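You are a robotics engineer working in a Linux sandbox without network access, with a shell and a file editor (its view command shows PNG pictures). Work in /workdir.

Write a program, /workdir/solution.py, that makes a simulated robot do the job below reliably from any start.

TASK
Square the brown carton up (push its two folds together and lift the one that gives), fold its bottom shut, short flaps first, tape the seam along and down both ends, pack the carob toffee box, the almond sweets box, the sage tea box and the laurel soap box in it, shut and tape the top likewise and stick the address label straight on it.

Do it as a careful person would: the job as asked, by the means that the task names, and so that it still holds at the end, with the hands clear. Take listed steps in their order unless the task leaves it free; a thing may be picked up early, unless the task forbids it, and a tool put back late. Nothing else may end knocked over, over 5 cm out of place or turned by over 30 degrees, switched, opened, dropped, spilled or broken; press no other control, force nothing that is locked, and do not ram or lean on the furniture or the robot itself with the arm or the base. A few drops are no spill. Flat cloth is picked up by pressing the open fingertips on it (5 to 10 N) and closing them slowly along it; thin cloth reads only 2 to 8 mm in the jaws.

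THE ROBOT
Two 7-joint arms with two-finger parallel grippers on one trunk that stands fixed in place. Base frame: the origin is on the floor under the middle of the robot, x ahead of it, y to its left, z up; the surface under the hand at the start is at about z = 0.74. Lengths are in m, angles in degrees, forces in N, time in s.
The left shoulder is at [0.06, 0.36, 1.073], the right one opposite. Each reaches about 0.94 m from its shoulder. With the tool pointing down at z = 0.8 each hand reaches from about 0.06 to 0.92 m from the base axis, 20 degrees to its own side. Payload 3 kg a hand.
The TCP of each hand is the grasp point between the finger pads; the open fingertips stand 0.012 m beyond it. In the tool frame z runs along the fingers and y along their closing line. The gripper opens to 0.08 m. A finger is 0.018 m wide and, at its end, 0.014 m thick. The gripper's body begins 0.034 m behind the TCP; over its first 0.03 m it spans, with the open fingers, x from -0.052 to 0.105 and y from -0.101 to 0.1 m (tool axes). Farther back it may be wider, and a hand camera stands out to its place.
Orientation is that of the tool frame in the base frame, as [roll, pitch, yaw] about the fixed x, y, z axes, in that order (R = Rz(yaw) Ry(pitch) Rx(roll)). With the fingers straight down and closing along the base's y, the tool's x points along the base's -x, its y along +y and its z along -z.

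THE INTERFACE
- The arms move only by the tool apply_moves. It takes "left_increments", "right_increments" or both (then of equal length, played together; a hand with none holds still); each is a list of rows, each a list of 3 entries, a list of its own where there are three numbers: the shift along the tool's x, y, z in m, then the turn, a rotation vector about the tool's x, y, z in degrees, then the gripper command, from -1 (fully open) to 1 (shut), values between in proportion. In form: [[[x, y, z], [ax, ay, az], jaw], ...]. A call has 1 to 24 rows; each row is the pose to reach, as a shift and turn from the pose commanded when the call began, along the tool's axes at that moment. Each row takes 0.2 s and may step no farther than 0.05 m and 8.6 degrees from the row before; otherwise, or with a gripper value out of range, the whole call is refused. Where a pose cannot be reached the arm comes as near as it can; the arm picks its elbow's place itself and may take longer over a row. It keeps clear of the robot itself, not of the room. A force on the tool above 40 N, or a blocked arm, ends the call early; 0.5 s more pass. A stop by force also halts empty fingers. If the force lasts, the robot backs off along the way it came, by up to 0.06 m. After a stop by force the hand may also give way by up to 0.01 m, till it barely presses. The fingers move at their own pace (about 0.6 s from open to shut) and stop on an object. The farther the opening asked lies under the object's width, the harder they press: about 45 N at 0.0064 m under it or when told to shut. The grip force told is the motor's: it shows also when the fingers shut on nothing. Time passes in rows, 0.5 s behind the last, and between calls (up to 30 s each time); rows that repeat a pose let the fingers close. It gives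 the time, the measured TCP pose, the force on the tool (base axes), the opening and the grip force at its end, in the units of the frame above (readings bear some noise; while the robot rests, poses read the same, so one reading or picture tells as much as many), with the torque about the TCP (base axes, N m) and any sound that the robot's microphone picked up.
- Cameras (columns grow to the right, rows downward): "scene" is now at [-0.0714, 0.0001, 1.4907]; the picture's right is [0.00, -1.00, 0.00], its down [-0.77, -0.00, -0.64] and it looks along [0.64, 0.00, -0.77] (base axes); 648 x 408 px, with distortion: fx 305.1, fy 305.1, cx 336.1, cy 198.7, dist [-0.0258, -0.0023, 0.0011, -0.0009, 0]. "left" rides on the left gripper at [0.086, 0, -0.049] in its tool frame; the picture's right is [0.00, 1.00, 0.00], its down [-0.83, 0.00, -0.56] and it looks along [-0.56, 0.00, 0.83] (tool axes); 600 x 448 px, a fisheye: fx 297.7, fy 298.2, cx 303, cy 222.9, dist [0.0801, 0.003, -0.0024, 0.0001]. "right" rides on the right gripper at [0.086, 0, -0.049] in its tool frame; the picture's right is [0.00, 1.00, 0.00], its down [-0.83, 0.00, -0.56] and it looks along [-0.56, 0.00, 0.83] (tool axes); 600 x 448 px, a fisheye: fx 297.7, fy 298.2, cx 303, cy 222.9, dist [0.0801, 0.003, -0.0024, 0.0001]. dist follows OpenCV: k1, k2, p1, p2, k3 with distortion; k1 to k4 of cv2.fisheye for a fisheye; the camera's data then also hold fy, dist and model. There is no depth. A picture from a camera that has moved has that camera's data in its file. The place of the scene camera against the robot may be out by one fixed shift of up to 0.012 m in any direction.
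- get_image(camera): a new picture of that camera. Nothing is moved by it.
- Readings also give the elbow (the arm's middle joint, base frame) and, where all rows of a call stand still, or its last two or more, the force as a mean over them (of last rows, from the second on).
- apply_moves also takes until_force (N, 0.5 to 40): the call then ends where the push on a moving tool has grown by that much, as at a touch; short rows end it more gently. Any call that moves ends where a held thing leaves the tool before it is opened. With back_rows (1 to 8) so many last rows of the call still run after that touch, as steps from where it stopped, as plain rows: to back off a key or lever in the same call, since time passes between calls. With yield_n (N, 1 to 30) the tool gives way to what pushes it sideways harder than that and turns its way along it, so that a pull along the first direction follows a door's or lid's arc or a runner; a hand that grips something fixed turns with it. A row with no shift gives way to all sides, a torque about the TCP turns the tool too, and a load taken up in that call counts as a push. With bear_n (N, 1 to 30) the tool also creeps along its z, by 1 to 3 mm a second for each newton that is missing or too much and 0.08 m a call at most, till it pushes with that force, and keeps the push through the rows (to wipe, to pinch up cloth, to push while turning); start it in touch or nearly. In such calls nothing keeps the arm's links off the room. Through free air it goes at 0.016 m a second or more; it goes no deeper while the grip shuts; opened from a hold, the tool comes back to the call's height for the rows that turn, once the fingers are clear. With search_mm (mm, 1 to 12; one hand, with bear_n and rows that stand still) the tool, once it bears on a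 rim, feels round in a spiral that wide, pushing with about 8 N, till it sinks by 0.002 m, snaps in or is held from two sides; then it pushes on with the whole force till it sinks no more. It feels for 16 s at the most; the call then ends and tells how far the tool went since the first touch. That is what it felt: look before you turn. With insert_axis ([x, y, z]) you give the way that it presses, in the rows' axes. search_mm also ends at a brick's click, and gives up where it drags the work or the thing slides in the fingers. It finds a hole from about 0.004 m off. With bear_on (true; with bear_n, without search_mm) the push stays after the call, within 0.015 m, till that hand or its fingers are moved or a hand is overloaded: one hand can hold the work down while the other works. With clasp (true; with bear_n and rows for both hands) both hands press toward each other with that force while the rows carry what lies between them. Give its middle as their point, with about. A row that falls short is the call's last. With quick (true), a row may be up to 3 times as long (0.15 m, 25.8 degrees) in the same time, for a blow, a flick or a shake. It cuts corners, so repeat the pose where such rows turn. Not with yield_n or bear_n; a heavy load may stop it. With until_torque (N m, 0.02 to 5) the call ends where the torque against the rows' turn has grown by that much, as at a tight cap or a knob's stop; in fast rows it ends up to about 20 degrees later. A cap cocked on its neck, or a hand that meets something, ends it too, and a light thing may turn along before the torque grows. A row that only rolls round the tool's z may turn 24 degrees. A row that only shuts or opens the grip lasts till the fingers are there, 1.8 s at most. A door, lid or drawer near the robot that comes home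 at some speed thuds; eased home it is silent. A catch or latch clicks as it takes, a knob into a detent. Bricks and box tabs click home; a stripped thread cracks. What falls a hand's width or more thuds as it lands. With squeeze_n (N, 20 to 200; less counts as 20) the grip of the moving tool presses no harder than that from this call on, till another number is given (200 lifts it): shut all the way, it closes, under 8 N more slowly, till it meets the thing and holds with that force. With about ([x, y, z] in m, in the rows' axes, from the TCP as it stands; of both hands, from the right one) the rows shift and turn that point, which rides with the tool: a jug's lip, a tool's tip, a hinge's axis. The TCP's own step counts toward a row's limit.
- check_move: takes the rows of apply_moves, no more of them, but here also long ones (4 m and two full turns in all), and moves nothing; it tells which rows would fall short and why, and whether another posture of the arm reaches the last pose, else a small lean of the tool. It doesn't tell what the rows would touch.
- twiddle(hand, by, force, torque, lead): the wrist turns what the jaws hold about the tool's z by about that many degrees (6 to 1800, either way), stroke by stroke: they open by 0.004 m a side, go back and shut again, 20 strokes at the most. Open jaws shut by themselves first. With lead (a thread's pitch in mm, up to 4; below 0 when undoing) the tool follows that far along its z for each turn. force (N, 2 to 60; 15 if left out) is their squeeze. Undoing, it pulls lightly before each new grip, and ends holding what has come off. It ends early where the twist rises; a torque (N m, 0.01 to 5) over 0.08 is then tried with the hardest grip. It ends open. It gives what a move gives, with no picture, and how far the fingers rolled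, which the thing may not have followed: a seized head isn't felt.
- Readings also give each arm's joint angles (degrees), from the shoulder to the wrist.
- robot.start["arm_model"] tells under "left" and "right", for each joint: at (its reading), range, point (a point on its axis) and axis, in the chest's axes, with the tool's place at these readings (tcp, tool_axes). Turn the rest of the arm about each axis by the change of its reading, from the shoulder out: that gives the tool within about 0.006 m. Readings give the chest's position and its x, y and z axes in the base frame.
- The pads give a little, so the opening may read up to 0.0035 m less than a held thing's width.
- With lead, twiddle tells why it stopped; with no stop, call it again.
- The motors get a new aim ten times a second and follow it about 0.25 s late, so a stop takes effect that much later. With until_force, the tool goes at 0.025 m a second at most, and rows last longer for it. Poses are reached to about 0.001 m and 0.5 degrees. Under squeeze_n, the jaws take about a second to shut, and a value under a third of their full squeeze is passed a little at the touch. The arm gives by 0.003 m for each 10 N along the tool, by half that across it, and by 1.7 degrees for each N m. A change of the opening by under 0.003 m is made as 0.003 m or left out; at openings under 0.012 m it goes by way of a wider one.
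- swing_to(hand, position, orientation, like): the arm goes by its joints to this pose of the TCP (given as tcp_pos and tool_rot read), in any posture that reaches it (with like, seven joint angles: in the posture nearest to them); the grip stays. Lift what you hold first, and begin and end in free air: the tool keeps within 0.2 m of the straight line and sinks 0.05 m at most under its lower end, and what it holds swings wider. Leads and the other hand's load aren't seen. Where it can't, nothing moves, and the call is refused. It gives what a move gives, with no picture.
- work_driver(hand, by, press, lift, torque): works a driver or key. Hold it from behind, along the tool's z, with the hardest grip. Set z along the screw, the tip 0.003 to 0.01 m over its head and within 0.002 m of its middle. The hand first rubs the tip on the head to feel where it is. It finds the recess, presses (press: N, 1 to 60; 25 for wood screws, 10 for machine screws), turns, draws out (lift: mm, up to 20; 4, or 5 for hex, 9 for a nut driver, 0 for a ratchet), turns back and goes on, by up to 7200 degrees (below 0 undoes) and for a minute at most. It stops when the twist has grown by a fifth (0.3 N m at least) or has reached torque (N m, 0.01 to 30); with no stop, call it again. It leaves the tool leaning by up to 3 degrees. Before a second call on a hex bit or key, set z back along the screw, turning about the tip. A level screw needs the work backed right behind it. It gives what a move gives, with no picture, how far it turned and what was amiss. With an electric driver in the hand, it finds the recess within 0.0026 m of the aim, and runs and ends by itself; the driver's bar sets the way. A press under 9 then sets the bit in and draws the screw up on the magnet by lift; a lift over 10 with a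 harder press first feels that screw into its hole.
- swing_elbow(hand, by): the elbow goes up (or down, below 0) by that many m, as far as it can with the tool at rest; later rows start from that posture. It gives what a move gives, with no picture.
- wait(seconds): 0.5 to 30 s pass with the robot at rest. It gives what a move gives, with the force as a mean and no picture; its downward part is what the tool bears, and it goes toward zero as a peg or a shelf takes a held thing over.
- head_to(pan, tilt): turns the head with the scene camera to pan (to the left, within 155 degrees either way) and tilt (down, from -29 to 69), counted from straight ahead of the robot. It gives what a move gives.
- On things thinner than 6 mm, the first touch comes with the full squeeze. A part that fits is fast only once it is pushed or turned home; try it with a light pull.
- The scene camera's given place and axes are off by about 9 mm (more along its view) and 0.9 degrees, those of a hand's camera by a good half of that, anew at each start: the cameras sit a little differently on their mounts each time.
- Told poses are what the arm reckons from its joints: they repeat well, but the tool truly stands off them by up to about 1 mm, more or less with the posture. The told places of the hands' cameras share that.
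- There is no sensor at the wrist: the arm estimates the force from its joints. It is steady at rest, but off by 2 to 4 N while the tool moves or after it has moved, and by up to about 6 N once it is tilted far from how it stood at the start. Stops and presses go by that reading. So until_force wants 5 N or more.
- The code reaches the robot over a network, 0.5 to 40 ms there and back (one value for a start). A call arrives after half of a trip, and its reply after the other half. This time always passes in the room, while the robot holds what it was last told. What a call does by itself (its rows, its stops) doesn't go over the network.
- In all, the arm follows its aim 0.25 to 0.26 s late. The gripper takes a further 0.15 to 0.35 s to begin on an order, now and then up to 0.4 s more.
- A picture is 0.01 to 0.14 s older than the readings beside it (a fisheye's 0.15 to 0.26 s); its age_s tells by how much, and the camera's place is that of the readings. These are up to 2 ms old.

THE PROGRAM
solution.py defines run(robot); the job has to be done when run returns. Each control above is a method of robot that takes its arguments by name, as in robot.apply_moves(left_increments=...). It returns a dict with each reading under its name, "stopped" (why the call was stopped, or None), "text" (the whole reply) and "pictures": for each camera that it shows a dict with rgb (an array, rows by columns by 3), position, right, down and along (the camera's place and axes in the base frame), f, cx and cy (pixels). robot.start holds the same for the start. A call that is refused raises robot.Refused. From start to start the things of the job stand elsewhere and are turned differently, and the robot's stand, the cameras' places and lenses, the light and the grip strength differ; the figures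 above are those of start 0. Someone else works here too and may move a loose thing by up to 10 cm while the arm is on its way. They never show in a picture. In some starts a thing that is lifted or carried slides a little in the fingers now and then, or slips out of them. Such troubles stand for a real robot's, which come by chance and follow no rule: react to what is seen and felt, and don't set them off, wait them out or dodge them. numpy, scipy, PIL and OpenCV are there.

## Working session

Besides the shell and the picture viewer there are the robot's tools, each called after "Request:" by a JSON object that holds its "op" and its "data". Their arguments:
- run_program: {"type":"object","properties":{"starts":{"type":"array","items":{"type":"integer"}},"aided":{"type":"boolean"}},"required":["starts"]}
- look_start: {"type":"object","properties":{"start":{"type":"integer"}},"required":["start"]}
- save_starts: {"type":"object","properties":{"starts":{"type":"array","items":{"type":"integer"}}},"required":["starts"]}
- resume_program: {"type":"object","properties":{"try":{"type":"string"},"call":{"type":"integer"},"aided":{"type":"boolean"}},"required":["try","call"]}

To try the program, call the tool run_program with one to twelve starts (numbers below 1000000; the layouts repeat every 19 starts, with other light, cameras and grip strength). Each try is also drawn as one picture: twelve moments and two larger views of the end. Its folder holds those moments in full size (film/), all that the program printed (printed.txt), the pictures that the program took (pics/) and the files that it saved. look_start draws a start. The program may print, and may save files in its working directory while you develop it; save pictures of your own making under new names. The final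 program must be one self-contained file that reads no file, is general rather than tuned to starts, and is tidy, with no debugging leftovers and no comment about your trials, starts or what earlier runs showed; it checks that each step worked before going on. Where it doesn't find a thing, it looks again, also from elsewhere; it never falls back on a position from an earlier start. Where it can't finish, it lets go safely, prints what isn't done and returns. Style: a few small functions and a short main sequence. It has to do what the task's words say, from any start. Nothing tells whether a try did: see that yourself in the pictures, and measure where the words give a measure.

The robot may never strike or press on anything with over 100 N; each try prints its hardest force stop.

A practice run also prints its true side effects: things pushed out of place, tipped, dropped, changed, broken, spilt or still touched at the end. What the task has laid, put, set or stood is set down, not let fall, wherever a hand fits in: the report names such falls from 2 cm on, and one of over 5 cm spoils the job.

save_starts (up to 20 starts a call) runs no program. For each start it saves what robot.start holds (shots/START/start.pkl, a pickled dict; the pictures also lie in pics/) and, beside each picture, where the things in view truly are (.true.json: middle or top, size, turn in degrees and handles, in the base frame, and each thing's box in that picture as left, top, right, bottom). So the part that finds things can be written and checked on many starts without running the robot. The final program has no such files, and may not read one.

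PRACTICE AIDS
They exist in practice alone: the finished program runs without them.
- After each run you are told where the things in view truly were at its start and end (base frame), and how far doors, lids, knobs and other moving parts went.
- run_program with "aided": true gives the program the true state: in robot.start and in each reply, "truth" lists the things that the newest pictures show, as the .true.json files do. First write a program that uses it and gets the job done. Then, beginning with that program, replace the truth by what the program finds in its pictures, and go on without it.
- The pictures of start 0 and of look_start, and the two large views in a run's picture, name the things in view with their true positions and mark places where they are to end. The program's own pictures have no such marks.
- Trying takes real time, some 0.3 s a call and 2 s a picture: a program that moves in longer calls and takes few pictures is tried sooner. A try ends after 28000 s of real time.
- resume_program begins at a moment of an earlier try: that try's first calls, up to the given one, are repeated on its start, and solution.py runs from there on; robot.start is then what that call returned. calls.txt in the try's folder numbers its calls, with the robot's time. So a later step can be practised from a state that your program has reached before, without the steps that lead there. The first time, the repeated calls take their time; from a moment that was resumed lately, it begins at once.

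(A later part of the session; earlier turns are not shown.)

```bash
cd /workdir && cat src/layout.py src/reach.py
```

```text
def at_level(F, z):
    return hovering(F, z - F[2, 3])


def blocks_of(name, T):
    """Blocks (pose and half sizes) that wrap a thing."""
    if name in BOXES:
        parts = [([0, 0, -BOXES[name][2] / 2], np.array(BOXES[name]) / 2)]
    elif name == "label":
        parts = [([0.026, 0, -0.0375], [0.06, 0.06, 0.0375]), ([0, 0, 0], [0.057, 0.038, 0.001])]
    elif name == "tape gun":
        parts = [([0.037, 0.009, 0], [0.05, 0.05, 0.029]), ([0.115, -0.035, 0], [0.04, 0.027, 0.029]), ([-0.08, -0.017, 0], [0.06, 0.012, 0.018])]
    else:
        return [(T @ pose([0.068, 0, 0.133], turn(Y, 27)), np.array([0.003, 0.21, 0.15]))]
    return [(T @ pose(middle), np.array(half)) for middle, half in parts]


def block_around(F, solids):
    corners = placed(np.linalg.inv(F), solids.reshape(-1, 3))
    return F @ pose((corners.max(0) + corners.min(0)) / 2), np.ptp(corners, axis=0) / 2


def thinned(balls):
    return balls[np.unique(np.round(balls / 0.015), axis=0, return_index=True)[1]]


def swept(steps, load=HAND_BALLS):
    """Balls that wrap the hands and wrists all along a course; the load is the right hand's."""
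    balls = []
    for hand in HANDS:
        path = [step[hand] for step in steps if hand in step]
        poses = np.array([T for A, B in zip(path[:1] + path, path) for T in leg(A, B, 1 + int(gap(A, B)[0] / 0.02))]).reshape(-1, 4, 4)
        balls.append(carried(np.vstack([WRIST_BALLS, load if hand == "right" else HAND_BALLS]), poses[:, :3, 3], poses[:, :3, :3]).reshape(-1, 4))
    return thinned(np.vstack(balls))


def crust(shapes):
    """Small balls all over the panels of some shapes of the carton."""
    solids = np.concatenate(shapes)
    shares = np.stack(np.meshgrid(np.linspace(0, 1, 9), [0.5], np.linspace(0, 1, 4)), -1).reshape(-1, 3)
    points = (solids[:, :1] + shares @ (solids[:, [4, 2, 1]] - solids[:, :1])).reshape(-1, 3)
    return thinned(np.column_stack([points, np.full(len(points), 0.004)]))


def moved(balls, F):
    return np.column_stack([placed(F, balls[:, :3]), balls[:, 3]])


def standing_up(F, square=80):
    middle = F @ pose(0.075 * np.cos(np.radians(square)) * X)
    return both(rolling_over, at_level(middle, 0.819), at_level(F, ON_FLAPS + 0.002), 0.104, 20)


def tipping(W, quarter):
    """Courses for the first or second quarter of turning the carton over; for the second it is held nearer its open end."""
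    start, end = [([0, 0, ON_FLAPS], [0, 0, ON_END + 0.001]), ([0.022, 0, ON_END], [0, 0, ON_BOTTOM + 0.024])][quarter]
    A, B = (at_level(W, 0) @ level(*place, 90) for place in (start, end))
    return [joined(rolling_over("left", A, B, 0.079, lean), rolling_over("right", A, B, 0.079, 35 + 11 * quarter, 40)) for lean in (72, 60)]


def opening_courses(F, W):
    return [opening(F), overbending(F, 24), standing_up(F), both(carrying, at_level(F, BOTTOM_RIM), at_level(W, BOTTOM_RIM))]


def closing_courses(W):
    rims = [at_level(W, z) for z in (BOTTOM_RIM, TOP_RIM)]
    return [tipping(W, 0)[0], tipping(W, 1)[0]] + [steps for C in rims for steps in (both(splaying, C), both(short_folding, C, 0.014), long_folding(C))] + [both(creasing, rims[0])]


def taping_courses(W, lean):
    return [sum(taping(at_level(W, z), lean).values(), []) for z in (BOTTOM_RIM, TOP_RIM)]


def opening_zone():
    """The room that hands and carton take up while it is squared up and stood on end, about its lowest wall."""
    F = level(0, 0, TABLE, 0)
    shapes = [lying(0, 0, 0, a) for a in range(2, 135, 12)] + [panels(pose(0.88 * Z, turn(X, a)), 90) for a in range(0, 91, 15)]
    return np.vstack([crust(shapes + [panels(pose(ON_FLAPS * Z), 90)]), swept(sum(opening_courses(F, F)[:3], []))])


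def closing_zone(lean):
    """The room that hands and carton take up while it is shut, turned over and packed, about its middle."""
    W = level(0, 0, TABLE, 0)
    shapes = [panels(pose(z * Z), 90, (a, 0, a, 0), lower) for z, lower in ((ON_FLAPS, 0), (ON_BOTTOM, 90)) for a in (-100, -50)]
    shapes += [panels(pose(z * Z, turn(Y, a)), 90, (90,) * 4) for z, a in [(0.89, a) for a in range(0, -181, -15)] + [(ON_END, -90)]]
    return np.vstack([crust(shapes), *map(swept, closing_courses(W)), *(swept(steps, gun_balls()) for steps in taping_courses(W, lean))])


def flat_zone(route):
    """The room that the flat carton takes up along a route."""
    poses = route[:1] + [F for A, B in zip(route, route[1:]) for F in leg(A, B, 6)]
    rim = np.array([[x, y, 0.008, 0.004] for x in np.linspace(-0.1, 0.25, 15) for y in np.linspace(-0.12, 0.12, 11) if abs(y) > 0.11 or abs(x - 0.075) > 0.17])
    return np.array([moved(rim, F) for F in poses])


def room_for(zone, F, blocks):
    """The least distance between some blocks and a zone that is given about a frame on the table."""
    back = np.linalg.inv(at_level(F, 0))
    return float(clearance(zone, [(back @ place, half) for place, half in blocks]))


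def footing(table, F, length, width):
    """How far the corners of a rectangle about a frame are inside the table's edge."""
    return min(inside(table, p) for p in placed(F, (CORNERS[::2] - 0.5) * [length, width, 0]))


def first_workable(options, worth, works, what):
    """The best of some options that passes a costly test."""
    ranked = sorted(((worth(option), k) for k, option in enumerate(options)), reverse=True)
    for value, k in ranked[:40]:
        if works(options[k]):
            return options[k]
    raise Failed(f"there is no room to {what}")


def reachable(arms, courses, load=HAND_BALLS):
    """Whether the arms could follow all of some courses once the boxes are out of the way."""
    before, arms.links["right"].load = arms.links["right"].load, load
    able = all(arms.plan(steps, ("carton", *BOXES), 0.1)[0] > 0 for steps in courses)
    arms.links["right"].load = before
    return able


def fixtures(arms):
    return blocks_without(arms, "carton", *BOXES)


def blocks_without(arms, *names):
    return [block for name, blocks in arms.blocks.items() if name not in names for block in blocks]


def choose_bench(arms, table, places, lean):
    """Where on the table the carton is shut, packed and labelled."""
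    zone, fixed = closing_zone(lean), fixtures(arms)
    visits = [swept(peeling("left", places["label"], 1)), swept(grasping("right", places["tape gun"] @ GRIP, 0.045))]

    def worth(W):
        x, y = W[:2, 3]
        carton = [(hovering(W, 0.06), np.array([LONG, WIDE, 0.06]))]
        room = min(0.035, room_for(zone, W, fixed), footing(table, W, 0.2, 0.15) + 0.01, *(clearance(balls, carton) for balls in visits))
        return room - 0.1 * abs(x - 0.46) - 0.03 * abs(y + 0.16) - 0.3 * max(0, abs(y + 0.16) - 0.08) - 4e-4 * abs(bearing(W[:, 0]) + 149 + 280 * (x - 0.46))

    options = [level(x, y, TABLE, 211 - 280 * (x - 0.46) + askew) for x in np.arange(0.36, 0.53, 0.02) for y in np.arange(-0.3, 0, 0.02) for askew in (-6, 0, 6)]
    return first_workable(options, worth, lambda W: reachable(arms, taping_courses(W, lean), gun_balls()) and reachable(arms, closing_courses(W)), "shut the carton")


def choose_opening(arms, table, flat, bench):
    """Where the carton is squared up: where it lies, if that will do."""
    zone, fixed = opening_zone(), fixtures(arms)

    def worth(F):
        x, y = F[:2, 3]
        cramped = 0.1 * max(0, 0.46 - x) + 0.3 * max(0, 0.41 - x) + 0.2 * max(0, y + 0.1) + 3e-4 * abs(bearing(F[:, 0]) + 85)
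        room = min(0.018, room_for(zone, F, fixed), footing(table, F, 0.2, 0.15) + 0.01)
        return room - cramped - 0.02 * gap(F, bench)[0] - 0.02 * gap(F, flat)[0] + 0.004 * (F is flat)

    options = [flat] + [level(x, y, TABLE, yaw) for x in np.arange(0.36, 0.57, 0.02) for y in np.arange(-0.34, 0, 0.015) for yaw in (-78, -85, -92)]
    return first_workable(options, worth, lambda F: reachable(arms, opening_courses(F, bench)), "square the carton up")


def drags(F, G):
    return [both(dragging, F, G, askew) for askew in (0, 25, -25)]


def choose_route(arms, table, flat, goal):
    """The poses through which the flat carton is dragged to a goal."""
    fixed = fixtures(arms)

    def through(*stops):
        return [flat] + [F for A, B in zip(stops, stops[1:]) for F in leg(A, B, 1 + int(gap(A, B)[1] / 65))]

    def worth(route):
        room = np.minimum(clearance(flat_zone(route), fixed), 0.02)
        borne = min(0.1, *(inside(table, placed(F, 0.075 * X)) for F in route[1:]))
        return room[2:].min() + room.mean() + borne - sum(0.004 + 0.03 * gap(A, B)[0] for A, B in zip(route, route[1:]))

    def works(route):
        return all(any(reachable(arms, [steps]) for steps in drags(F, G)) for F, G in zip(route, route[1:]))

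    aside = [(x, y, 0) for x in np.arange(-0.12, 0.13, 0.03) for y in np.arange(-0.12, 0.13, 0.03)]
    vias = [shifted(blend(flat, goal, share), shift) for share in (0, 0.33, 0.67, 1) for shift in aside]
    return first_workable([through(flat, goal)] + [through(flat, via, goal) for via in vias], worth, works, "drag the carton")


def needed_room(route, bench, lean):
    """Balls over the part of the table that has to be free of boxes."""
    slide = [panels(at_level(F, ON_FLAPS), 90) for F in leg(route[-1], bench, 5)]
    strokes = [swept(steps) for F, G in zip(route, route[1:]) for steps in drags(F, G)]
    balls = np.vstack([moved(opening_zone(), at_level(route[-1], 0)), moved(closing_zone(lean), at_level(bench, 0)), crust(slide), *strokes, *flat_zone(route)[1:]])
    return balls[balls[:, 2] - balls[:, 3] < TABLE + 0.06]


def parking_spots(arms, table, name, needed, bench):
    """Free places for a box, with room for the fingers around it, the handiest first."""
    others = blocks_without(arms, name)
    spots = [level(x, y, TABLE + BOXES[name][2], 0) for x in np.arange(0.2, 0.8, 0.02) for y in np.arange(-0.1, 0.6, 0.02)]
    spots = [B for B in spots if inside(table, B[:2, 3]) > 0.06 and clearance(needed, blocks_of(name, B)) > 0.03]
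    spots = [B for B in spots if clearance(moved(np.array([[0, 0, 0, 0.07], [0, 0.08, 0.07, 0.05], [0, -0.08, 0.07, 0.05]]), B), others) > 0.01]
    return sorted(spots, key=lambda B: gap(B, shifted(bench, 0.4 * Y))[0] + 3 * max(0, 0.37 - np.hypot(*(B[:2, 3] - arms.links["left"].points[1, :2]))))


def grip_room(others, B):
    """How much room the hand has to take a box from above."""
    return max(float(clearance(swept(grasping("left", G, 0.078)), others)) for G in box_grips(B))


def choose_nudge(arms, table, name, B):
    """The shift that frees a box that stands too near something, and the turns of the hand that fit in there."""
    others = blocks_without(arms, name)
    body = crust([[(CORNERS[:, [0, 2, 1]] - [0.5, 0.5, 1]) * BOXES[name]]])

    def worth(shift):
        passing = min(float(clearance(moved(body, shifted(B, share * shift)), others)) for share in (0.3, 0.6, 1))
        return min(0.02, grip_room(others, shifted(B, shift))) + min(0.01, passing) + min(0.06, inside(table, B[:3, 3] + shift)) - 0.05 * np.linalg.norm(shift)

    shift = max((r * turn(Z, a)[:, 0] for r in (0.03, 0.05, 0.08) for a in range(0, 360, 20)), key=worth)
    return shift, sorted(range(0, 360, 20), key=lambda yaw: -clearance(swept(nudging("left", B, shift, yaw)), others))[:4]


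def clearance(balls, blocks):
    """Least distance of balls (x, y, z, radius along the last axis) from blocks (pose, half sizes)."""
    least = np.full(balls.shape[:-2], 1.0)
    for place, half in blocks:
        over = np.abs((balls[..., :3] - place[:3, 3]) @ place[:3, :3]) - half
        distance = np.linalg.norm(np.maximum(over, 0), axis=-1) + np.minimum(over.max(-1), 0)
        least = np.minimum(least, (distance - balls[..., 3]).min(-1))
    return least


def apart(one, other):
    """Least distance between two sets of balls."""
    distance = np.linalg.norm(one[..., :, None, :3] - other[..., None, :, :3], axis=-1)
    return (distance - one[..., :, None, 3] - other[..., None, :, 3]).min((-1, -2))


HAND_BALLS = np.array([[0, y, -0.058, 0.03] for y in (-0.072, -0.025, 0.025, 0.072)]
                      + [[0, -0.072, -0.085, 0.03], [0, 0.072, -0.085, 0.03], [0, -0.07, -0.13, 0.028],
                         [-0.032, 0, -0.061, 0.025], [0.094, 0, -0.064, 0.023], [0, -0.03, -0.008, 0.02], [0, 0.03, -0.008, 0.02]])
WRIST_BALLS = np.array([[0, 0, -0.24, 0.052], [0, 0, -0.185, 0.05], [0, 0, -0.13, 0.047]])
ROOM = [(pose([0.6, 0, TABLE - 0.1]), np.array([0.4, 1.0, 0.1])), (pose([-0.15, 0, 1.0]), np.array([0.1, 0.15, 0.6]))]


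def carried(balls, p, R):
    """Balls given in the tool's frame, for many tool poses."""
    centres = p[:, None] + balls[:, :3] @ R.transpose(0, 2, 1)
    return np.concatenate([centres, np.broadcast_to(balls[:, 3:], (len(p), len(balls), 1))], -1)


class Linkage:
    """Kinematics of one arm, for many postures at once."""

    def __init__(self, start, hand):
        model = start["arm_model"][hand]
        chest = pose(start["chest position"], np.array(start["chest axes"]).T)
        self.zero = np.array(model["at"], float)
        self.limits = np.array(model["range"], float).T
        self.axes = np.array([unit(chest[:3, :3] @ a) for a in model["axis"]])
        self.points = np.array(model["point"]) @ chest[:3, :3].T + chest[:3, 3]
        self.tool = chest @ pose(model["tcp"], Rotation.from_matrix(np.array(model["tool_axes"]).T).as_matrix())
        self.cross = np.array([np.cross(np.eye(3), a) for a in self.axes])
        self.side = SIDE[hand]
        self.load = HAND_BALLS

    def forward(self, q):
        """Tool position, tool rotation, and each joint's axis and point."""
        angle = np.radians(q - self.zero)[..., None, None]
        spins = np.eye(3) + np.sin(angle) * self.cross + (1 - np.cos(angle)) * (self.cross @ self.cross)
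        R, t, axes, points = np.tile(np.eye(3), (len(q), 1, 1)), np.zeros((len(q), 3)), [], []
        for i in range(7):
            axes.append(R @ self.axes[i])
            points.append(R @ self.points[i] + t)
            R = R @ spins[:, i]
            t = points[-1] - R @ self.points[i]
        return R @ self.tool[:3, 3] + t, R @ self.tool[:3, :3], np.stack(axes, 1), np.stack(points, 1)

    def toward(self, q, T, rounds):
        """Least joint motion toward a tool pose, as the arm makes it; also what is left of the way."""
        for _ in range(rounds):
            p, R, axes, points = self.forward(q)
            miss = np.hstack([T[:3, 3] - p, Rotation.from_matrix(T[:3, :3] @ R.transpose(0, 2, 1)).as_rotvec()])
            J = np.concatenate([np.cross(axes, p[:, None] - points), axes], 2)
            step = J @ np.linalg.solve(J.transpose(0, 2, 1) @ J + 1e-4 * np.eye(6), miss[..., None])
            step = np.degrees(step[..., 0])
            q = np.clip(q + step * np.minimum(1, 15 / (np.abs(step).max(1, keepdims=True) + 1e-9)), *self.limits)
        return q, np.linalg.norm(miss * [1, 1, 1, 0.2, 0.2, 0.2], axis=1)

    def balls(self, q):
        """Balls that wrap the arm (the first 13), the hand and its load."""
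        p, R, axes, points = self.forward(q.reshape(-1, 7))
        shoulder, elbow, wrist = points[:, 1], points[:, 3], points[:, 4]
        bulge = 0.065 * self.side * axes[:, 5]
        parts = [(shoulder + s * axes[:, 1], 0.07) for s in (-0.07, 0.07)] + [(shoulder + s * (elbow - shoulder), 0.08) for s in (0.33, 0.67, 1)]
        parts += [(elbow + s * (wrist - elbow), 0.065) for s in (0.25, 0.5, 1)]
        parts += [(elbow + s * (wrist - elbow) + bulge, 0.05) for s in (0.75, 1)]
        arm = np.stack([np.column_stack([c, np.full(len(p), r)]) for c, r in parts], 1)
        return np.concatenate([arm, carried(np.vstack([WRIST_BALLS, self.load]), p, R)], 1).reshape(*q.shape[:-1], -1, 4)

    def clear(self, q, blocks):
        """Mark for the room left around postures: above 0 is safe, 1 is ample."""
        balls = self.balls(q)
        arm, hand = balls[..., :13, :], balls[..., 13:, :]
        return np.min([clearance(arm, ROOM + blocks) / 0.04, clearance(hand, blocks) / 0.02, apart(arm[..., :5, :], hand) / 0.03], 0)

    def follow(self, q, path, blocks):
        """Postures at a path's poses from each first posture, and a mark for each."""
        track, mark = [q], np.ones(len(q))
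        for A, B in zip(path, path[1:]):
            distance, angle = gap(A, B)
            count = int(np.ceil(max(distance / 0.03, angle / 6) - 1e-3))
            for i in range(count):
                before, T = q, blend(A, B, (i + 1) / count)
                q, miss = self.toward(q, T, 3)
                late = (miss > 0.0005) & (mark > 0)
                if late.any():
                    q[late], miss[late] = self.toward(q[late], T, 4)
                room = np.minimum(q - self.limits[0], self.limits[1] - q).min(1)
                mark = np.min([mark, (room - 1) / 15, 1 - miss / 0.002, self.clear(q, blocks), 2 - np.abs(q - before).max(1) / 18], 0)
            track.append(q)
        return np.stack(track, 1), mark

    def postures(self, T, count=150):
        """Postures of all kinds that put the tool at a pose."""
        low, high = [-100, -50, -100, 60, -160, 0, -205], [100, 70, 100, 165, 160, 130, 115]
        q, miss = self.toward(np.random.default_rng(0).uniform(low, high, (count, 7)), T, 30)
        q = q[(miss <= max(0.001, miss.min())) & ((np.abs(q[:, 2]) < 120) | (miss == miss.min()))]
        return q[np.unique(np.round(q / [20, 999, 20, 999, 60, 999, 90]), axis=0, return_index=True)[1]]

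    def raised(self, T):
        """The pose above another from which a swing cannot bring the hand or its load down on anything."""
        wide = (np.linalg.norm(self.load[:, :2], axis=1) + self.load[:, 3]).max()
        out = (T[:3, 3] - 0.2 * T[:3, 2] - self.points[1]) * (X + Y)
        return shifted(T, max(0.0, 1.02 + wide - T[2, 3]) * Z + max(0.0, 0.33 - np.linalg.norm(out)) * unit(out))

    def options(self, now, path, blocks, passed, anew):
        """Ways to the start of a path (straight, overhead, then swings) and tracks along it, with marks and costs."""
        p, R = self.forward(now[None])[:2]
        here, first = pose(p[0], R[0]), path[0]
        up, over = self.raised(here), self.raised(first)
        ways, marks = self.follow(now[None], [here] + leg(here, first, 14), blocks)
        costs = np.zeros(1)
        if anew:
            rise, risen = self.follow(now[None], [here] + leg(here, up, 3), blocks)
            high, mark = self.follow(rise[:, -1], [up] + leg(up, over, 8) + leg(over, first, 3), blocks)
            q = self.postures(first)
            down, lowered = self.follow(q, [first] + leg(first, over, 3), blocks)
            across = rise[0, -1] + np.linspace(0, 1, 9)[1:-1, None] * (down[:, -1:] - rise[0, -1])
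            swung = np.concatenate([np.repeat(rise, len(q), 0), across, down[:, ::-1]], 1)
            ways, marks = np.vstack([ways, np.hstack([rise, high[:, 1:]]), swung]), np.r_[marks, np.minimum(np.r_[mark, lowered], risen)]
            costs = np.r_[0, 0.03, 0.12 + 0.0003 * np.abs(q - now).sum(1)]
        tracks, followed = self.follow(ways[:, -1], path, blocks)
        marks = np.min([marks, followed, self.clear(ways[:, 1:], blocks + passed).min(1)], 0)
        elbows = self.forward(tracks.reshape(-1, 7))[3][:, 3, 2].reshape(len(tracks), -1)
        return ways, tracks, marks, costs + 0.001 * np.abs(tracks[:, 0, 2]) + 3 * np.maximum(0, 1.22 - elbows.min(1))
```

```bash
cd /workdir && cat src/strokes.py src/arms.py
```

```text
FAST, BRISK, EASY, SLOW, CREEP = 0.04, 0.025, 0.015, 0.008, 0.004


def way(hand, pace, *poses, jaw=None):
    """Steps of one hand; the pace is in m a row."""
    return [{hand: T, "pace": pace, "jaws": {} if jaw is None else {hand: jaw}} for T in poses]


def both(stroke, *given):
    """Steps of a stroke that the two hands make together."""
    return joined(*(stroke(hand, *given) for hand in HANDS))


def joined(one, other):
    return [{**a, **b, "jaws": {**a["jaws"], **b["jaws"]}} for a, b in zip(one, other)]


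def leaning(C, point, out, tilt, edge=0):
    """Fingertips at a point of a frame, the wrist leaning toward the camera's side."""
    R = aim(-Z * np.cos(np.radians(tilt)) - out * np.sin(np.radians(tilt)), out)
    return C @ tool_at(point, R, (edge, 0, TIP))


def hovering(T, high):
    return shifted(T, high * Z)


def grasping(hand, T, jaw):
    return way(hand, FAST, hovering(T, 0.09), jaw=jaw) + way(hand, EASY, hovering(T, 0.05)) + way(hand, 0.007, T) + way(hand, 0.007, T, jaw=0)


def box_grips(B):
    return [B @ pose(0.001 * Z, aim(-Z, sign * X)) for sign in (1, -1)]


def nudging(hand, B, shift, yaw):
    """Fingertips press on a box and slide it."""
    held = tool_at(B[:3, 3] - 0.002 * Z, aim(-Z, turn(Z, yaw)[:, 0]))
    return (way(hand, FAST, hovering(held, 0.09), jaw=0.012) + way(hand, EASY, hovering(held, 0.02)) + way(hand, CREEP, held)
            + way(hand, SLOW, shifted(held, shift)) + way(hand, EASY, shifted(held, shift + 0.09 * Z)))


def lifting(hand, T, height):
    return way(hand, 0.01, hovering(T, 0.04)) + way(hand, BRISK, hovering(T, height - T[2, 3]))


def lowering(hand, T, height):
    return way(hand, BRISK, hovering(T, height - T[2, 3]), hovering(T, 0.06)) + way(hand, SLOW, hovering(T, 0.01)) + way(hand, CREEP, T)


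def releasing(hand, T, jaw, height):
    return way(hand, EASY, T, jaw=jaw) + way(hand, 0.012, hovering(T, 0.05)) + way(hand, BRISK, hovering(T, height - T[2, 3]))


def dragging(hand, F, G, askew=0):
    """Fingertips press on the flat carton and take it from one pose to another."""
    middle = placed(F, 0.075 * X)
    across = level(*middle, askew - 90 - bearing((np.linalg.inv(F) @ G)[:, 0]) / 2)
    held = leaning(across, [SIDE[hand] * 0.08, 0, 0.007], SIDE[hand] * X, 5)
    track = [T @ np.linalg.inv(F) @ held for T in leg(F, G, 4)]
    return (way(hand, FAST, hovering(held, 0.14), jaw=0.03) + way(hand, BRISK, hovering(held, 0.04)) + way(hand, CREEP, held)
            + way(hand, 0.012, *track) + way(hand, EASY, hovering(track[-1], 0.03)) + way(hand, FAST, hovering(track[-1], 0.14)))


def backing(F, tilt, back=0.0, height=0.0):
    """The left fingers stand behind the fold that stays on the table."""
    return leaning(F, [-0.102 - back, 0, height + 0.0005 + 0.018 * np.sin(np.radians(tilt))], -X, tilt, -FINGER)


def free_fold(angle, push, height):
    return np.array([0.102 + 0.15 * np.cos(np.radians(angle)) - push, 0, height + 0.15 * np.sin(np.radians(angle))])


def opening(F):
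    """The hands push the two folds together, and the right one takes its fold up."""
    def step(pace, angle, push, tilt, back=0.0, height=0.0):
        right = leaning(F, free_fold(angle, push, height - 0.003), -X, np.interp(angle, [10, 40], [7, 0]), FINGER)
        return joined(way("left", pace, backing(F, tilt, back, height), jaw=0.04), way("right", pace, right, jaw=0.04))
    rise = [(2, 0, 5), (2, 0.016, 5), (5, 0.021, 5), (8, 0.021, 5), (12, 0.018, 5), (17, 0.013, 5), (25, 0.009, 5), (35, 0.006, 8),
            (50, 0.004, 20), (65, 0.002, 23), (78, 0.002, 23), (60, -0.008, 23), (45, -0.02, 23)]
    return (step(FAST, 2, -0.015, 5, 0.015, 0.12) + step(BRISK, 2, -0.015, 5, 0.015, 0.04) + step(SLOW, 2, -0.015, 5, 0.015)
            + sum((step(0.006, *given) for given in rise), []) + way("right", BRISK, leaning(F, free_fold(45, -0.04, 0.1), -X, 0)))


def straddling(F, angle, push, press, tilt=15, width=0.04):
    """The right fingers astride the free fold: the outer one pushes it, the inner one holds it down."""
    t, k = np.radians([angle, tilt])
    edge = 0.002 * np.sin(t) if angle < 90 else 0.004 / np.tan(t / 2) - 0.002
    across = width / np.cos(k) if angle < 90 - tilt else width * np.sin(t + k) / np.sin(t)
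    R = aim([-np.sin(k), 0, -np.cos(k)], -Y)
    return F @ tool_at(free_fold(angle, push + across - edge, 0.008 - press), R, (0, width / 2, TIP))


def overbending(F, angle):
    """Bends the carton's creases well past square, so that it rests about square."""
    first = straddling(F, angle, -0.015, -0.002)
    arc = [(angle, 0.002, 0, 0), (65, 0.004, 0, 0), (78, 0.004, 0.002, 0), (85, 0.004, 0.005, 0.004), (92, 0.003, 0.006, 0.016), (98, 0.002, 0.006, 0.04)]
    arc = arc[:1] + [given for given in arc[1:] if given[0] > angle]
    last = straddling(F, 79, 0, 0.001)
    return (joined(way("left", FAST, backing(F, 23, 0.01, 0.1), jaw=0.04), way("right", FAST, hovering(first, 0.08), jaw=0.04))
            + joined(way("left", SLOW, backing(F, 23, 0.01), *(backing(F, 23, given[3]) for given in arc)),
                     way("right", SLOW, first, *(straddling(F, *given[:3]) for given in arc)))
            + way("left", FAST, backing(F, 0, 0.11, 0.2)) + way("right", SLOW, *(straddling(F, a, 0, 0.004) for a in (110, 122, 132)))
            + way("right", 0.007, *(straddling(F, a, 0, 0.003) for a in (120, 105, 90)), last, last @ pose(-0.02 * Z)) + way("right", FAST, last @ pose(-0.12 * Z)))


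def rolling_over(hand, A, B, half, lean, tilt=35):
    """The hands clasp two walls and roll the carton a quarter turn about the line between them, which goes from one pose to another."""
    def clasp(F, lean, spare, lift):
        T = leaning(np.eye(4), [SIDE[hand] * (half + spare), 0, 0], SIDE[hand] * X, tilt, -FINGER)
        return shifted(F, lift * Z) @ turned(T, np.zeros(3), X, lean)
    top = max(A[2, 3], B[2, 3]) + 0.045
    arc = [clasp(F, lean - 15 * k, -0.003, top - F[2, 3]) for k, F in enumerate([A] + leg(A, B, 6))]
    end = lean - 90
    return (way(hand, FAST, clasp(A, 0.7 * lean, 0.055, 0.17), clasp(A, lean, 0.045, 0.03), jaw=0.042) + way(hand, 0.01, clasp(A, lean, 0.025, 0))
            + way(hand, CREEP, clasp(A, lean, -0.003, 0)) + way(hand, EASY, *arc, clasp(B, end, -0.003, 0.015))
            + way(hand, CREEP, clasp(B, end, -0.003, 0)) + way(hand, 0.006, clasp(B, end, 0.02, 0.003)) + way(hand, FAST, clasp(B, 0.7 * end, 0.055, 0.17)))


def on_long_flap(hand, C, angle, inside, radius=0.056):
    """Fingertips on the inner or outer face of the hand's long flap, which stands at an angle from upright."""
    g, a, face = SIDE[hand], np.radians(angle), -0.002 if inside else 0.002
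    point = [0, g * (WIDE - radius * np.sin(a) + face * np.cos(a)), radius * np.cos(a) + face * np.sin(a)]
    tilt = np.interp(angle, [-40, 40, 70], [10, 25, 40]) if hand == "right" else 10
    return leaning(C, point, g * Y, tilt, FINGER if inside or angle > 90 - tilt else -FINGER)


def splaying(hand, C):
    """Bends the long flaps outward, out of the way."""
    arc = [on_long_flap(hand, C, a, True) for a in (18, 0, -25, -50, -75, -100)]
    return way(hand, FAST, hovering(arc[0], 0.07), jaw=0.012) + way(hand, EASY, *arc, hovering(arc[-1], 0.13))


def creasing(hand, C, jaw=0.07):
    """One finger starts a short flap off; the other stands against the flap's side edge, so that the tube cannot fold up."""
    g = SIDE[hand]
    R = turn(Z, 13) @ aim(-Z, g * X)
    tips = [(-0.02, 0.01, 0.12), (-0.02, 0.01, 0.051), (-0.004, 0.01, 0.051), (0, 0, 0.051), (0.01, 0, 0.051), (0.03, 0, 0.044), (0.045, 0, 0.026),
            (0.05, 0, 0.016), (0.04, 0.004, 0.05), (0.02, 0.006, 0.12)]
    poses = [C @ tool_at([g * (LONG - u), g * (0.004 + spare), h], R, (-FINGER, jaw / 2, TIP)) for u, spare, h in tips]
    return way(hand, FAST, poses[0], jaw=jaw) + way(hand, 0.012, *poses[1:])


def short_folding(hand, C, dip):
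    g = SIDE[hand]
    tips = [(-0.02, 0.12, 0), (-0.02, 0.051, 0), (0.01, 0.051, 0), (0.03, 0.044, 2), (0.044, 0.026, 4), (0.052, 0.002, 5),
            (0.052, -dip, 5), (0.048, 0.1, 3)]
    poses = [leaning(C, [g * (LONG - u), 0, h], g * X, tilt, -FINGER) for u, h, tilt in tips]
    return way(hand, FAST, poses[0], jaw=0.03) + way(hand, EASY, *poses[1:6]) + way(hand, 0.005, poses[6]) + way(hand, EASY, poses[7])


def long_folding(C):
    """The right hand brings its long flap over the short ones that the left holds down; then the left folds its own."""
    def sweep(hand):
        edge = [(WIDE + FLAP * np.sin(a), FLAP * np.cos(a) - 0.019) for a in np.radians([75, 60, 45, 30, 15])]
        rise = [leaning(C, [0, SIDE[hand] * n, h], SIDE[hand] * Y, 10, -FINGER) for n, h in edge]
        fold = [on_long_flap(hand, C, a, False, r) for a, r in ((10, 0.056), (40, 0.055), (70, 0.048), (96, 0.042))]
        return [hovering(rise[0], 0.11)] + rise + fold + [shifted(fold[-1], 0.11 * Z + 0.05 * SIDE[hand] * C[:3, 1])]
    right, left = sweep("right"), sweep("left")
    hold = [leaning(C, [0, n, h], -Y, 0) for n, h in ((-0.045, 0.12), (-0.045, 0.05), (-0.045, -0.006), (-0.057, 0.05))]
    return (way("right", FAST, right[0], jaw=0.012) + way("left", FAST, hold[0], jaw=0.08) + way("left", EASY, *hold[1:3]) + way("right", EASY, *right[1:9])
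            + way("left", EASY, hold[3], left[0]) + way("right", EASY, right[9]) + way("left", EASY, *left[1:10], jaw=0.012)
            + joined(way("left", EASY, left[10]), way("right", EASY, right[10])))


ROLLER = np.array([0.142, -0.049, 0])
GRIP = pose([-0.038, -0.017, 0.004], aim(turn(Y, 9) @ -Z, -X))


def gunning(C, grip, pace, *places):
    """Steps with the gun's roller at places (along the seam, above it, forward lean of the handle)."""
    spins = [turn(Y, lean) @ np.column_stack([-Z, -X, Y]) for _, _, lean in places]
    return way("right", pace, *(C @ pose([s, 0, h] - R @ ROLLER, R) @ grip for (s, h, _), R in zip(places, spins)))


def taping(C, lean, grip=GRIP):
    """The stages of laying a strip up one end, along the seam and down the other end, while the left hand holds the carton."""
    def left(pace, s, *places):
        return way("left", pace, *(leaning(C, [s, n, h], turn(Z, 30) @ -X, 18, FINGER) for n, h in places), jaw=0.07)

    roll = partial(gunning, C, grip)
    return dict(
        near=left(EASY, 0.065, (0, 0.12), (0, 0.02)) + left(0.005, 0.065, (0, -0.006)) + roll(EASY, (-0.145, 0.1, lean / 3), (-0.145, -0.01, lean), (-0.14, -0.052, lean)),
        before=roll(CREEP, (-0.13, -0.052, lean)),
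        up=roll(0.006, (-0.11, -0.008, lean)),
        onto=roll(0.006, (-0.11, 0.019, lean), (-0.103, 0.022, lean / 2), (-0.092, 0.021, 0)),
        start=roll(0.006, (-0.07, 0.0105, 0)),
        along=left(BRISK, 0.065, (0, 0.02), (-0.2, 0.05)) + roll(0.01, (0.085, 0.0105, 10)),
        over=left(FAST, -0.065, (-0.2, 0.06), (-0.05, 0.05)) + left(EASY, -0.065, (0, 0.03), (0, 0.01)) + left(CREEP, -0.065, (0, -0.005))
        + roll(0.006, (0.1, 0.01, 30), (0.112, 0.015, 48), (0.122, 0.003, 56), (0.123, -0.012, 56)) + roll(CREEP, (0.121, -0.012, 56)),
        down=roll(0.006, (0.11, -0.06, 56)),
        cut=roll(CREEP, (0.111, -0.06, 47), (0.113, -0.06, 40)),
        away=roll(EASY, (0.14, -0.055, 38), (0.15, 0.1, 20)) + left(EASY, -0.065, (0, 0.12)))


def gun_balls(grip=GRIP):
    middles = [(-0.135, -0.017), (-0.09, -0.017), (0.01, 0.009), (0.064, 0.009), (0.037, 0.036), (0.037, -0.018), (0.095, -0.02), (0.128, -0.036)]
    balls = np.array([[x, y, 0, 0.031 if x > 0 else 0.022] for x, y in middles])
    balls[:, :3] = placed(np.linalg.inv(grip), balls[:, :3])
    return np.vstack([HAND_BALLS, balls])


def pinching(hand, C, height=0.053):
    return leaning(C, [SIDE[hand] * LONG, SIDE[hand] * 0.05, height], SIDE[hand] * Y, 10)


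def carrying(hand, C, goal):
    """The hands pinch the short flaps, which keeps the tube square, and slide it to a goal."""
    track = [pinching(hand, F) for F in leg(C, goal, int(np.ceil(max(1, gap(C, goal)[1] / 6))))]
    return (way(hand, FAST, pinching(hand, C, 0.13), jaw=0.04) + way(hand, EASY, pinching(hand, C)) + way(hand, EASY, pinching(hand, C), jaw=0)
            + way(hand, 0.011, *track) + way(hand, EASY, track[-1], jaw=0.03) + way(hand, FAST, pinching(hand, goal, 0.13)))


def slanted(F, side, *places):
    """Poses of a hand that points down at half a right angle along a frame's x, its jaws one above the other."""
    return [F @ pose([s, 0, h], aim(X - Z, side * Y)) for s, h in places]


def peeling(hand, L, side):
    """Takes the label by the end that juts out from the feeder and draws it off."""
    poses = slanted(L, side, (-0.11, 0.1), (-0.08, 0.03), (-0.049, 0.0145), (-0.085, 0.06), (-0.105, 0.15))
    return way(hand, FAST, poses[0], jaw=0.05) + way(hand, EASY, poses[1]) + way(hand, 0.006, poses[2]) + way(hand, CREEP, *poses[2:4], jaw=0) + way(hand, SLOW, poses[4])


def dabbing(hand, F, *spots):
    """Fingertips press on spots along a frame's x."""
    def at(s, h):
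        return leaning(F, [s, 0, h], X, 20, FINGER)
    dabs = sum((way(hand, EASY, at(s, 0.02)) + way(hand, CREEP, at(s, -0.002)) + way(hand, EASY, at(s, 0.02)) for s in spots), [])
    return way(hand, FAST, at(0.1, 0.14), jaw=0.03) + dabs + way(hand, BRISK, at(0.1, 0.14))


def sticking(hand, F, side):
    """One hand trails the label onto a frame, the other presses its far end down, then the rest of it."""
    other, = set(HANDS) - {hand}
    poses = slanted(F, side, (-0.016, 0.16), (-0.016, 0.098), (-0.034, 0.069), (-0.046, 0.045), (-0.049, 0.03), (-0.078, 0.027), (-0.11, 0.06), (-0.17, 0.16))
    dabs = dabbing(other, F, 0.04, 0, -0.04)
    return (way(hand, EASY, *poses[:2]) + dabs[:1] + way(hand, SLOW, *poses[2:5]) + dabs[1:3] + way(hand, CREEP, poses[4], jaw=0.014)
            + way(hand, CREEP, poses[5]) + way(hand, BRISK, *poses[6:]) + dabs[3:])


def starts(steps):
    return {h: step[h] for step in steps[::-1] for h in HANDS if h in step}


class Arms:
    """Moves the hands through courses: lists of steps, each with base-frame poses, a pace and jaw openings."""

    def __init__(self, robot):
        self.robot = robot
        self.reading = robot.wait(seconds=0.5)
        self.aimed = {h: self.at(h) for h in HANDS}
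        self.opening = {h: 0.08 for h in HANDS}
        self.links = {h: Linkage(robot.start, h) for h in HANDS}
        self.blocks = {}
        self.heard = ""

    def at(self, hand):
        R = Rotation.from_euler("xyz", self.reading[hand + "_tool_rot"], degrees=True)
        return pose(self.reading[hand + "_tcp_pos"], R.as_matrix())

    def width(self, hand):
        return self.reading[hand + "_gripper_width"]

    def force(self, hand):
        return np.array(self.reading[hand + "_force"])

    def joints(self, hand):
        return np.array(self.reading[hand + "_joint angles"])

    def rows(self, hand, path):
        jaw = float(np.clip(1 - self.opening[hand] / 0.04, -1, 1))
        steps = np.linalg.inv(self.aimed[hand]) @ np.array(path)
        return [[s[:3, 3].tolist(), Rotation.from_matrix(s[:3, :3]).as_rotvec(degrees=True).tolist(), jaw] for s in steps]

    def fill(self, steps, pace):
        """Cuts the legs between steps into rows."""
        paths = {h: [self.aimed[h]] for h in HANDS if any(h in step for step in steps)}
        for step in steps:
            gaps = [gap(paths[h][-1], step[h]) for h in paths if h in step]
            count = int(np.ceil(max(1e-3, *(max(d / pace, a / min(8, 500 * pace)) for d, a in gaps))))
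            for h, path in paths.items():
                path += leg(path[-1], step.get(h, path[-1]), count)
        return {h: path[1:] for h, path in paths.items()}

    def move(self, paths, **given):
        """One call of rows; gives the reason why it did not go through, if any."""
        self.reading = self.robot.apply_moves(**{h + "_increments": self.rows(h, path) for h, path in paths.items()}, **given)
        self.heard += self.reading.get("heard") or ""
        gaps = np.array([gap(self.at(h), path[-1]) for h, path in paths.items()])
        stopped = self.reading["stopped"] or ("fell short" if (gaps > [0.018, 6]).any() else None)
        self.aimed.update({h: self.at(h) for h in HANDS} if stopped else {h: path[-1] for h, path in paths.items()})
        return stopped

    def play(self, steps, **given):
        """Goes through a course, which has to go through."""
        for (pace, jaws), alike in groupby(steps, lambda step: (step["pace"], step["jaws"])):
            self.opening.update(jaws)
            paths = self.fill(list(alike), pace)
            for first in range(0, len(next(iter(paths.values()))), 24):
                stopped = self.move({h: path[first:first + 24] for h, path in paths.items()}, **given)
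                if stopped:
                    raise Failed(f"a move was stopped ({stopped})")

    def settle(self):
        """Waits till the hands, which touch nothing, stand still, and counts on from where they are."""
        self.reading = self.robot.wait(seconds=0.5)
        self.aimed = {h: self.at(h) for h in HANDS}

    def options(self, hand, steps, touched, anew):
        """A hand's best ways into a course."""
        link, given = self.links[hand], [step[hand] for step in steps if hand in step]
        path = [given[0] if given else self.aimed[hand]]
        for step in steps:
            path.append(step.get(hand, path[-1]))
        blocks, passed = ([b for name, some in self.blocks.items() if (name in touched) == which for b in some] for which in (False, True))
        ways, tracks, marks, costs = link.options(self.joints(hand), path[1:], blocks, passed, given and anew)
        keep = np.argsort(costs - np.minimum(marks, 0.6))[:24]
        return dict(kinds=keep, postures=ways[keep, -4], ways=link.balls(ways[keep]), tracks=link.balls(tracks[keep]),
                    marks=marks[keep] if given else np.ones(1), costs=costs[keep])

    def plan(self, steps, touched=(), margin=0, anew=True):
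        """Worth of a course (above 0 if it is safe), and how and in which order the hands get to its start."""
        left, right = (self.options(h, steps, touched, anew) for h in HANDS)
        lw, rw = left["ways"][:, None], right["ways"][None]
        orders = [np.minimum(apart(lw[:, :, 1:], rw[:, :, :1]), apart(lw[:, :, -1:], rw[:, :, 1:])).min(-1),
                  np.minimum(apart(lw[:, :, :1], rw[:, :, 1:]), apart(lw[:, :, 1:], rw[:, :, -1:])).min(-1)]
        between = np.minimum(apart(left["tracks"][:, None], right["tracks"][None]).min(-1) + 0.01, np.max(orders, 0)) / 0.04
        marks = np.minimum(np.minimum.outer(left["marks"], right["marks"]), between) - margin
        worth = np.where(marks > 0, 3 + np.minimum(marks, 0.5) + 0.15 * marks - np.add.outer(left["costs"], right["costs"]), marks)
        i, j = np.unravel_index(worth.argmax(), worth.shape)
        entries = [(h, found["kinds"][k], found["postures"][k]) for h, found, k in zip(HANDS, (left, right), (i, j))]
        return worth[i, j], entries if orders[0][i, j] >= orders[1][i, j] else entries[::-1]

    def poised(self, steps, touched):
        """Whether the hands are about at the start of a course, in postures that can follow all of it."""
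        return all(close(self.aimed[h], T, 0.02, 8) for h, T in starts(steps).items()) and self.plan(steps, touched, -0.1, False)[0] > 0

    def ready(self, *courses, touched=()):
        """Brings the hands to the start of the best of some courses, in postures that can follow all of it; tells which that is."""
        for attempt in range(4):
            plans = [self.plan(steps, touched) for steps in courses]
            best = int(np.argmax([worth for worth, _ in plans]))
            first = starts(courses[best])
            if plans[best][0] > 0 and all(self.enter(h, first[h], kind, q) for h, kind, q in plans[best][1] if h in first):
                self.settle()
                return best
            self.withdraw(attempt)
        raise Failed("the arms find no way to their next place")

    def enter(self, hand, T, kind, posture):
        """Takes a hand to a pose: straight (kind 0), overhead (1) or by a swing into a posture."""
        up, over = (self.links[hand].raised(end) for end in (self.aimed[hand], T))
        if kind > 1:
            self.play(way(hand, FAST, up))
            angles = Rotation.from_matrix(over[:3, :3]).as_euler("xyz", degrees=True)
            try:
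                self.reading = self.robot.swing_to(hand=hand, position=over[:3, 3].tolist(), orientation=angles.tolist(), like=posture.tolist())
            except self.robot.Refused:
                return False
            self.aimed[hand] = self.at(hand)
        self.play(way(hand, FAST, *([up, over, T] if kind == 1 else [T])))
        return True

    def back_off(self):
        """Hands that are low down go straight up."""
        for h in HANDS:
            if self.aimed[h][2, 3] < 0.95:
                self.move(self.fill(way(h, EASY, hovering(self.aimed[h], 0.08)), EASY))
        self.settle()

    def withdraw(self, variant=0):
        """Both hands go up and out to their own sides, as far as they can without turning."""
        for h in HANDS:
            up = self.links[h].raised(self.aimed[h])
            side = pose([0.52 - 0.05 * (variant % 2), -SIDE[h] * (0.4 - 0.06 * variant), up[2, 3] + 0.02 * variant], up[:3, :3])
            for path in ([up, side], [up, blend(up, side, 0.5)], [up]):
                if self.links[h].follow(self.joints(h)[None], [self.aimed[h]] + path, [])[1][0] > -0.2:
                    self.play(way(h, FAST, *path))
                    break
```

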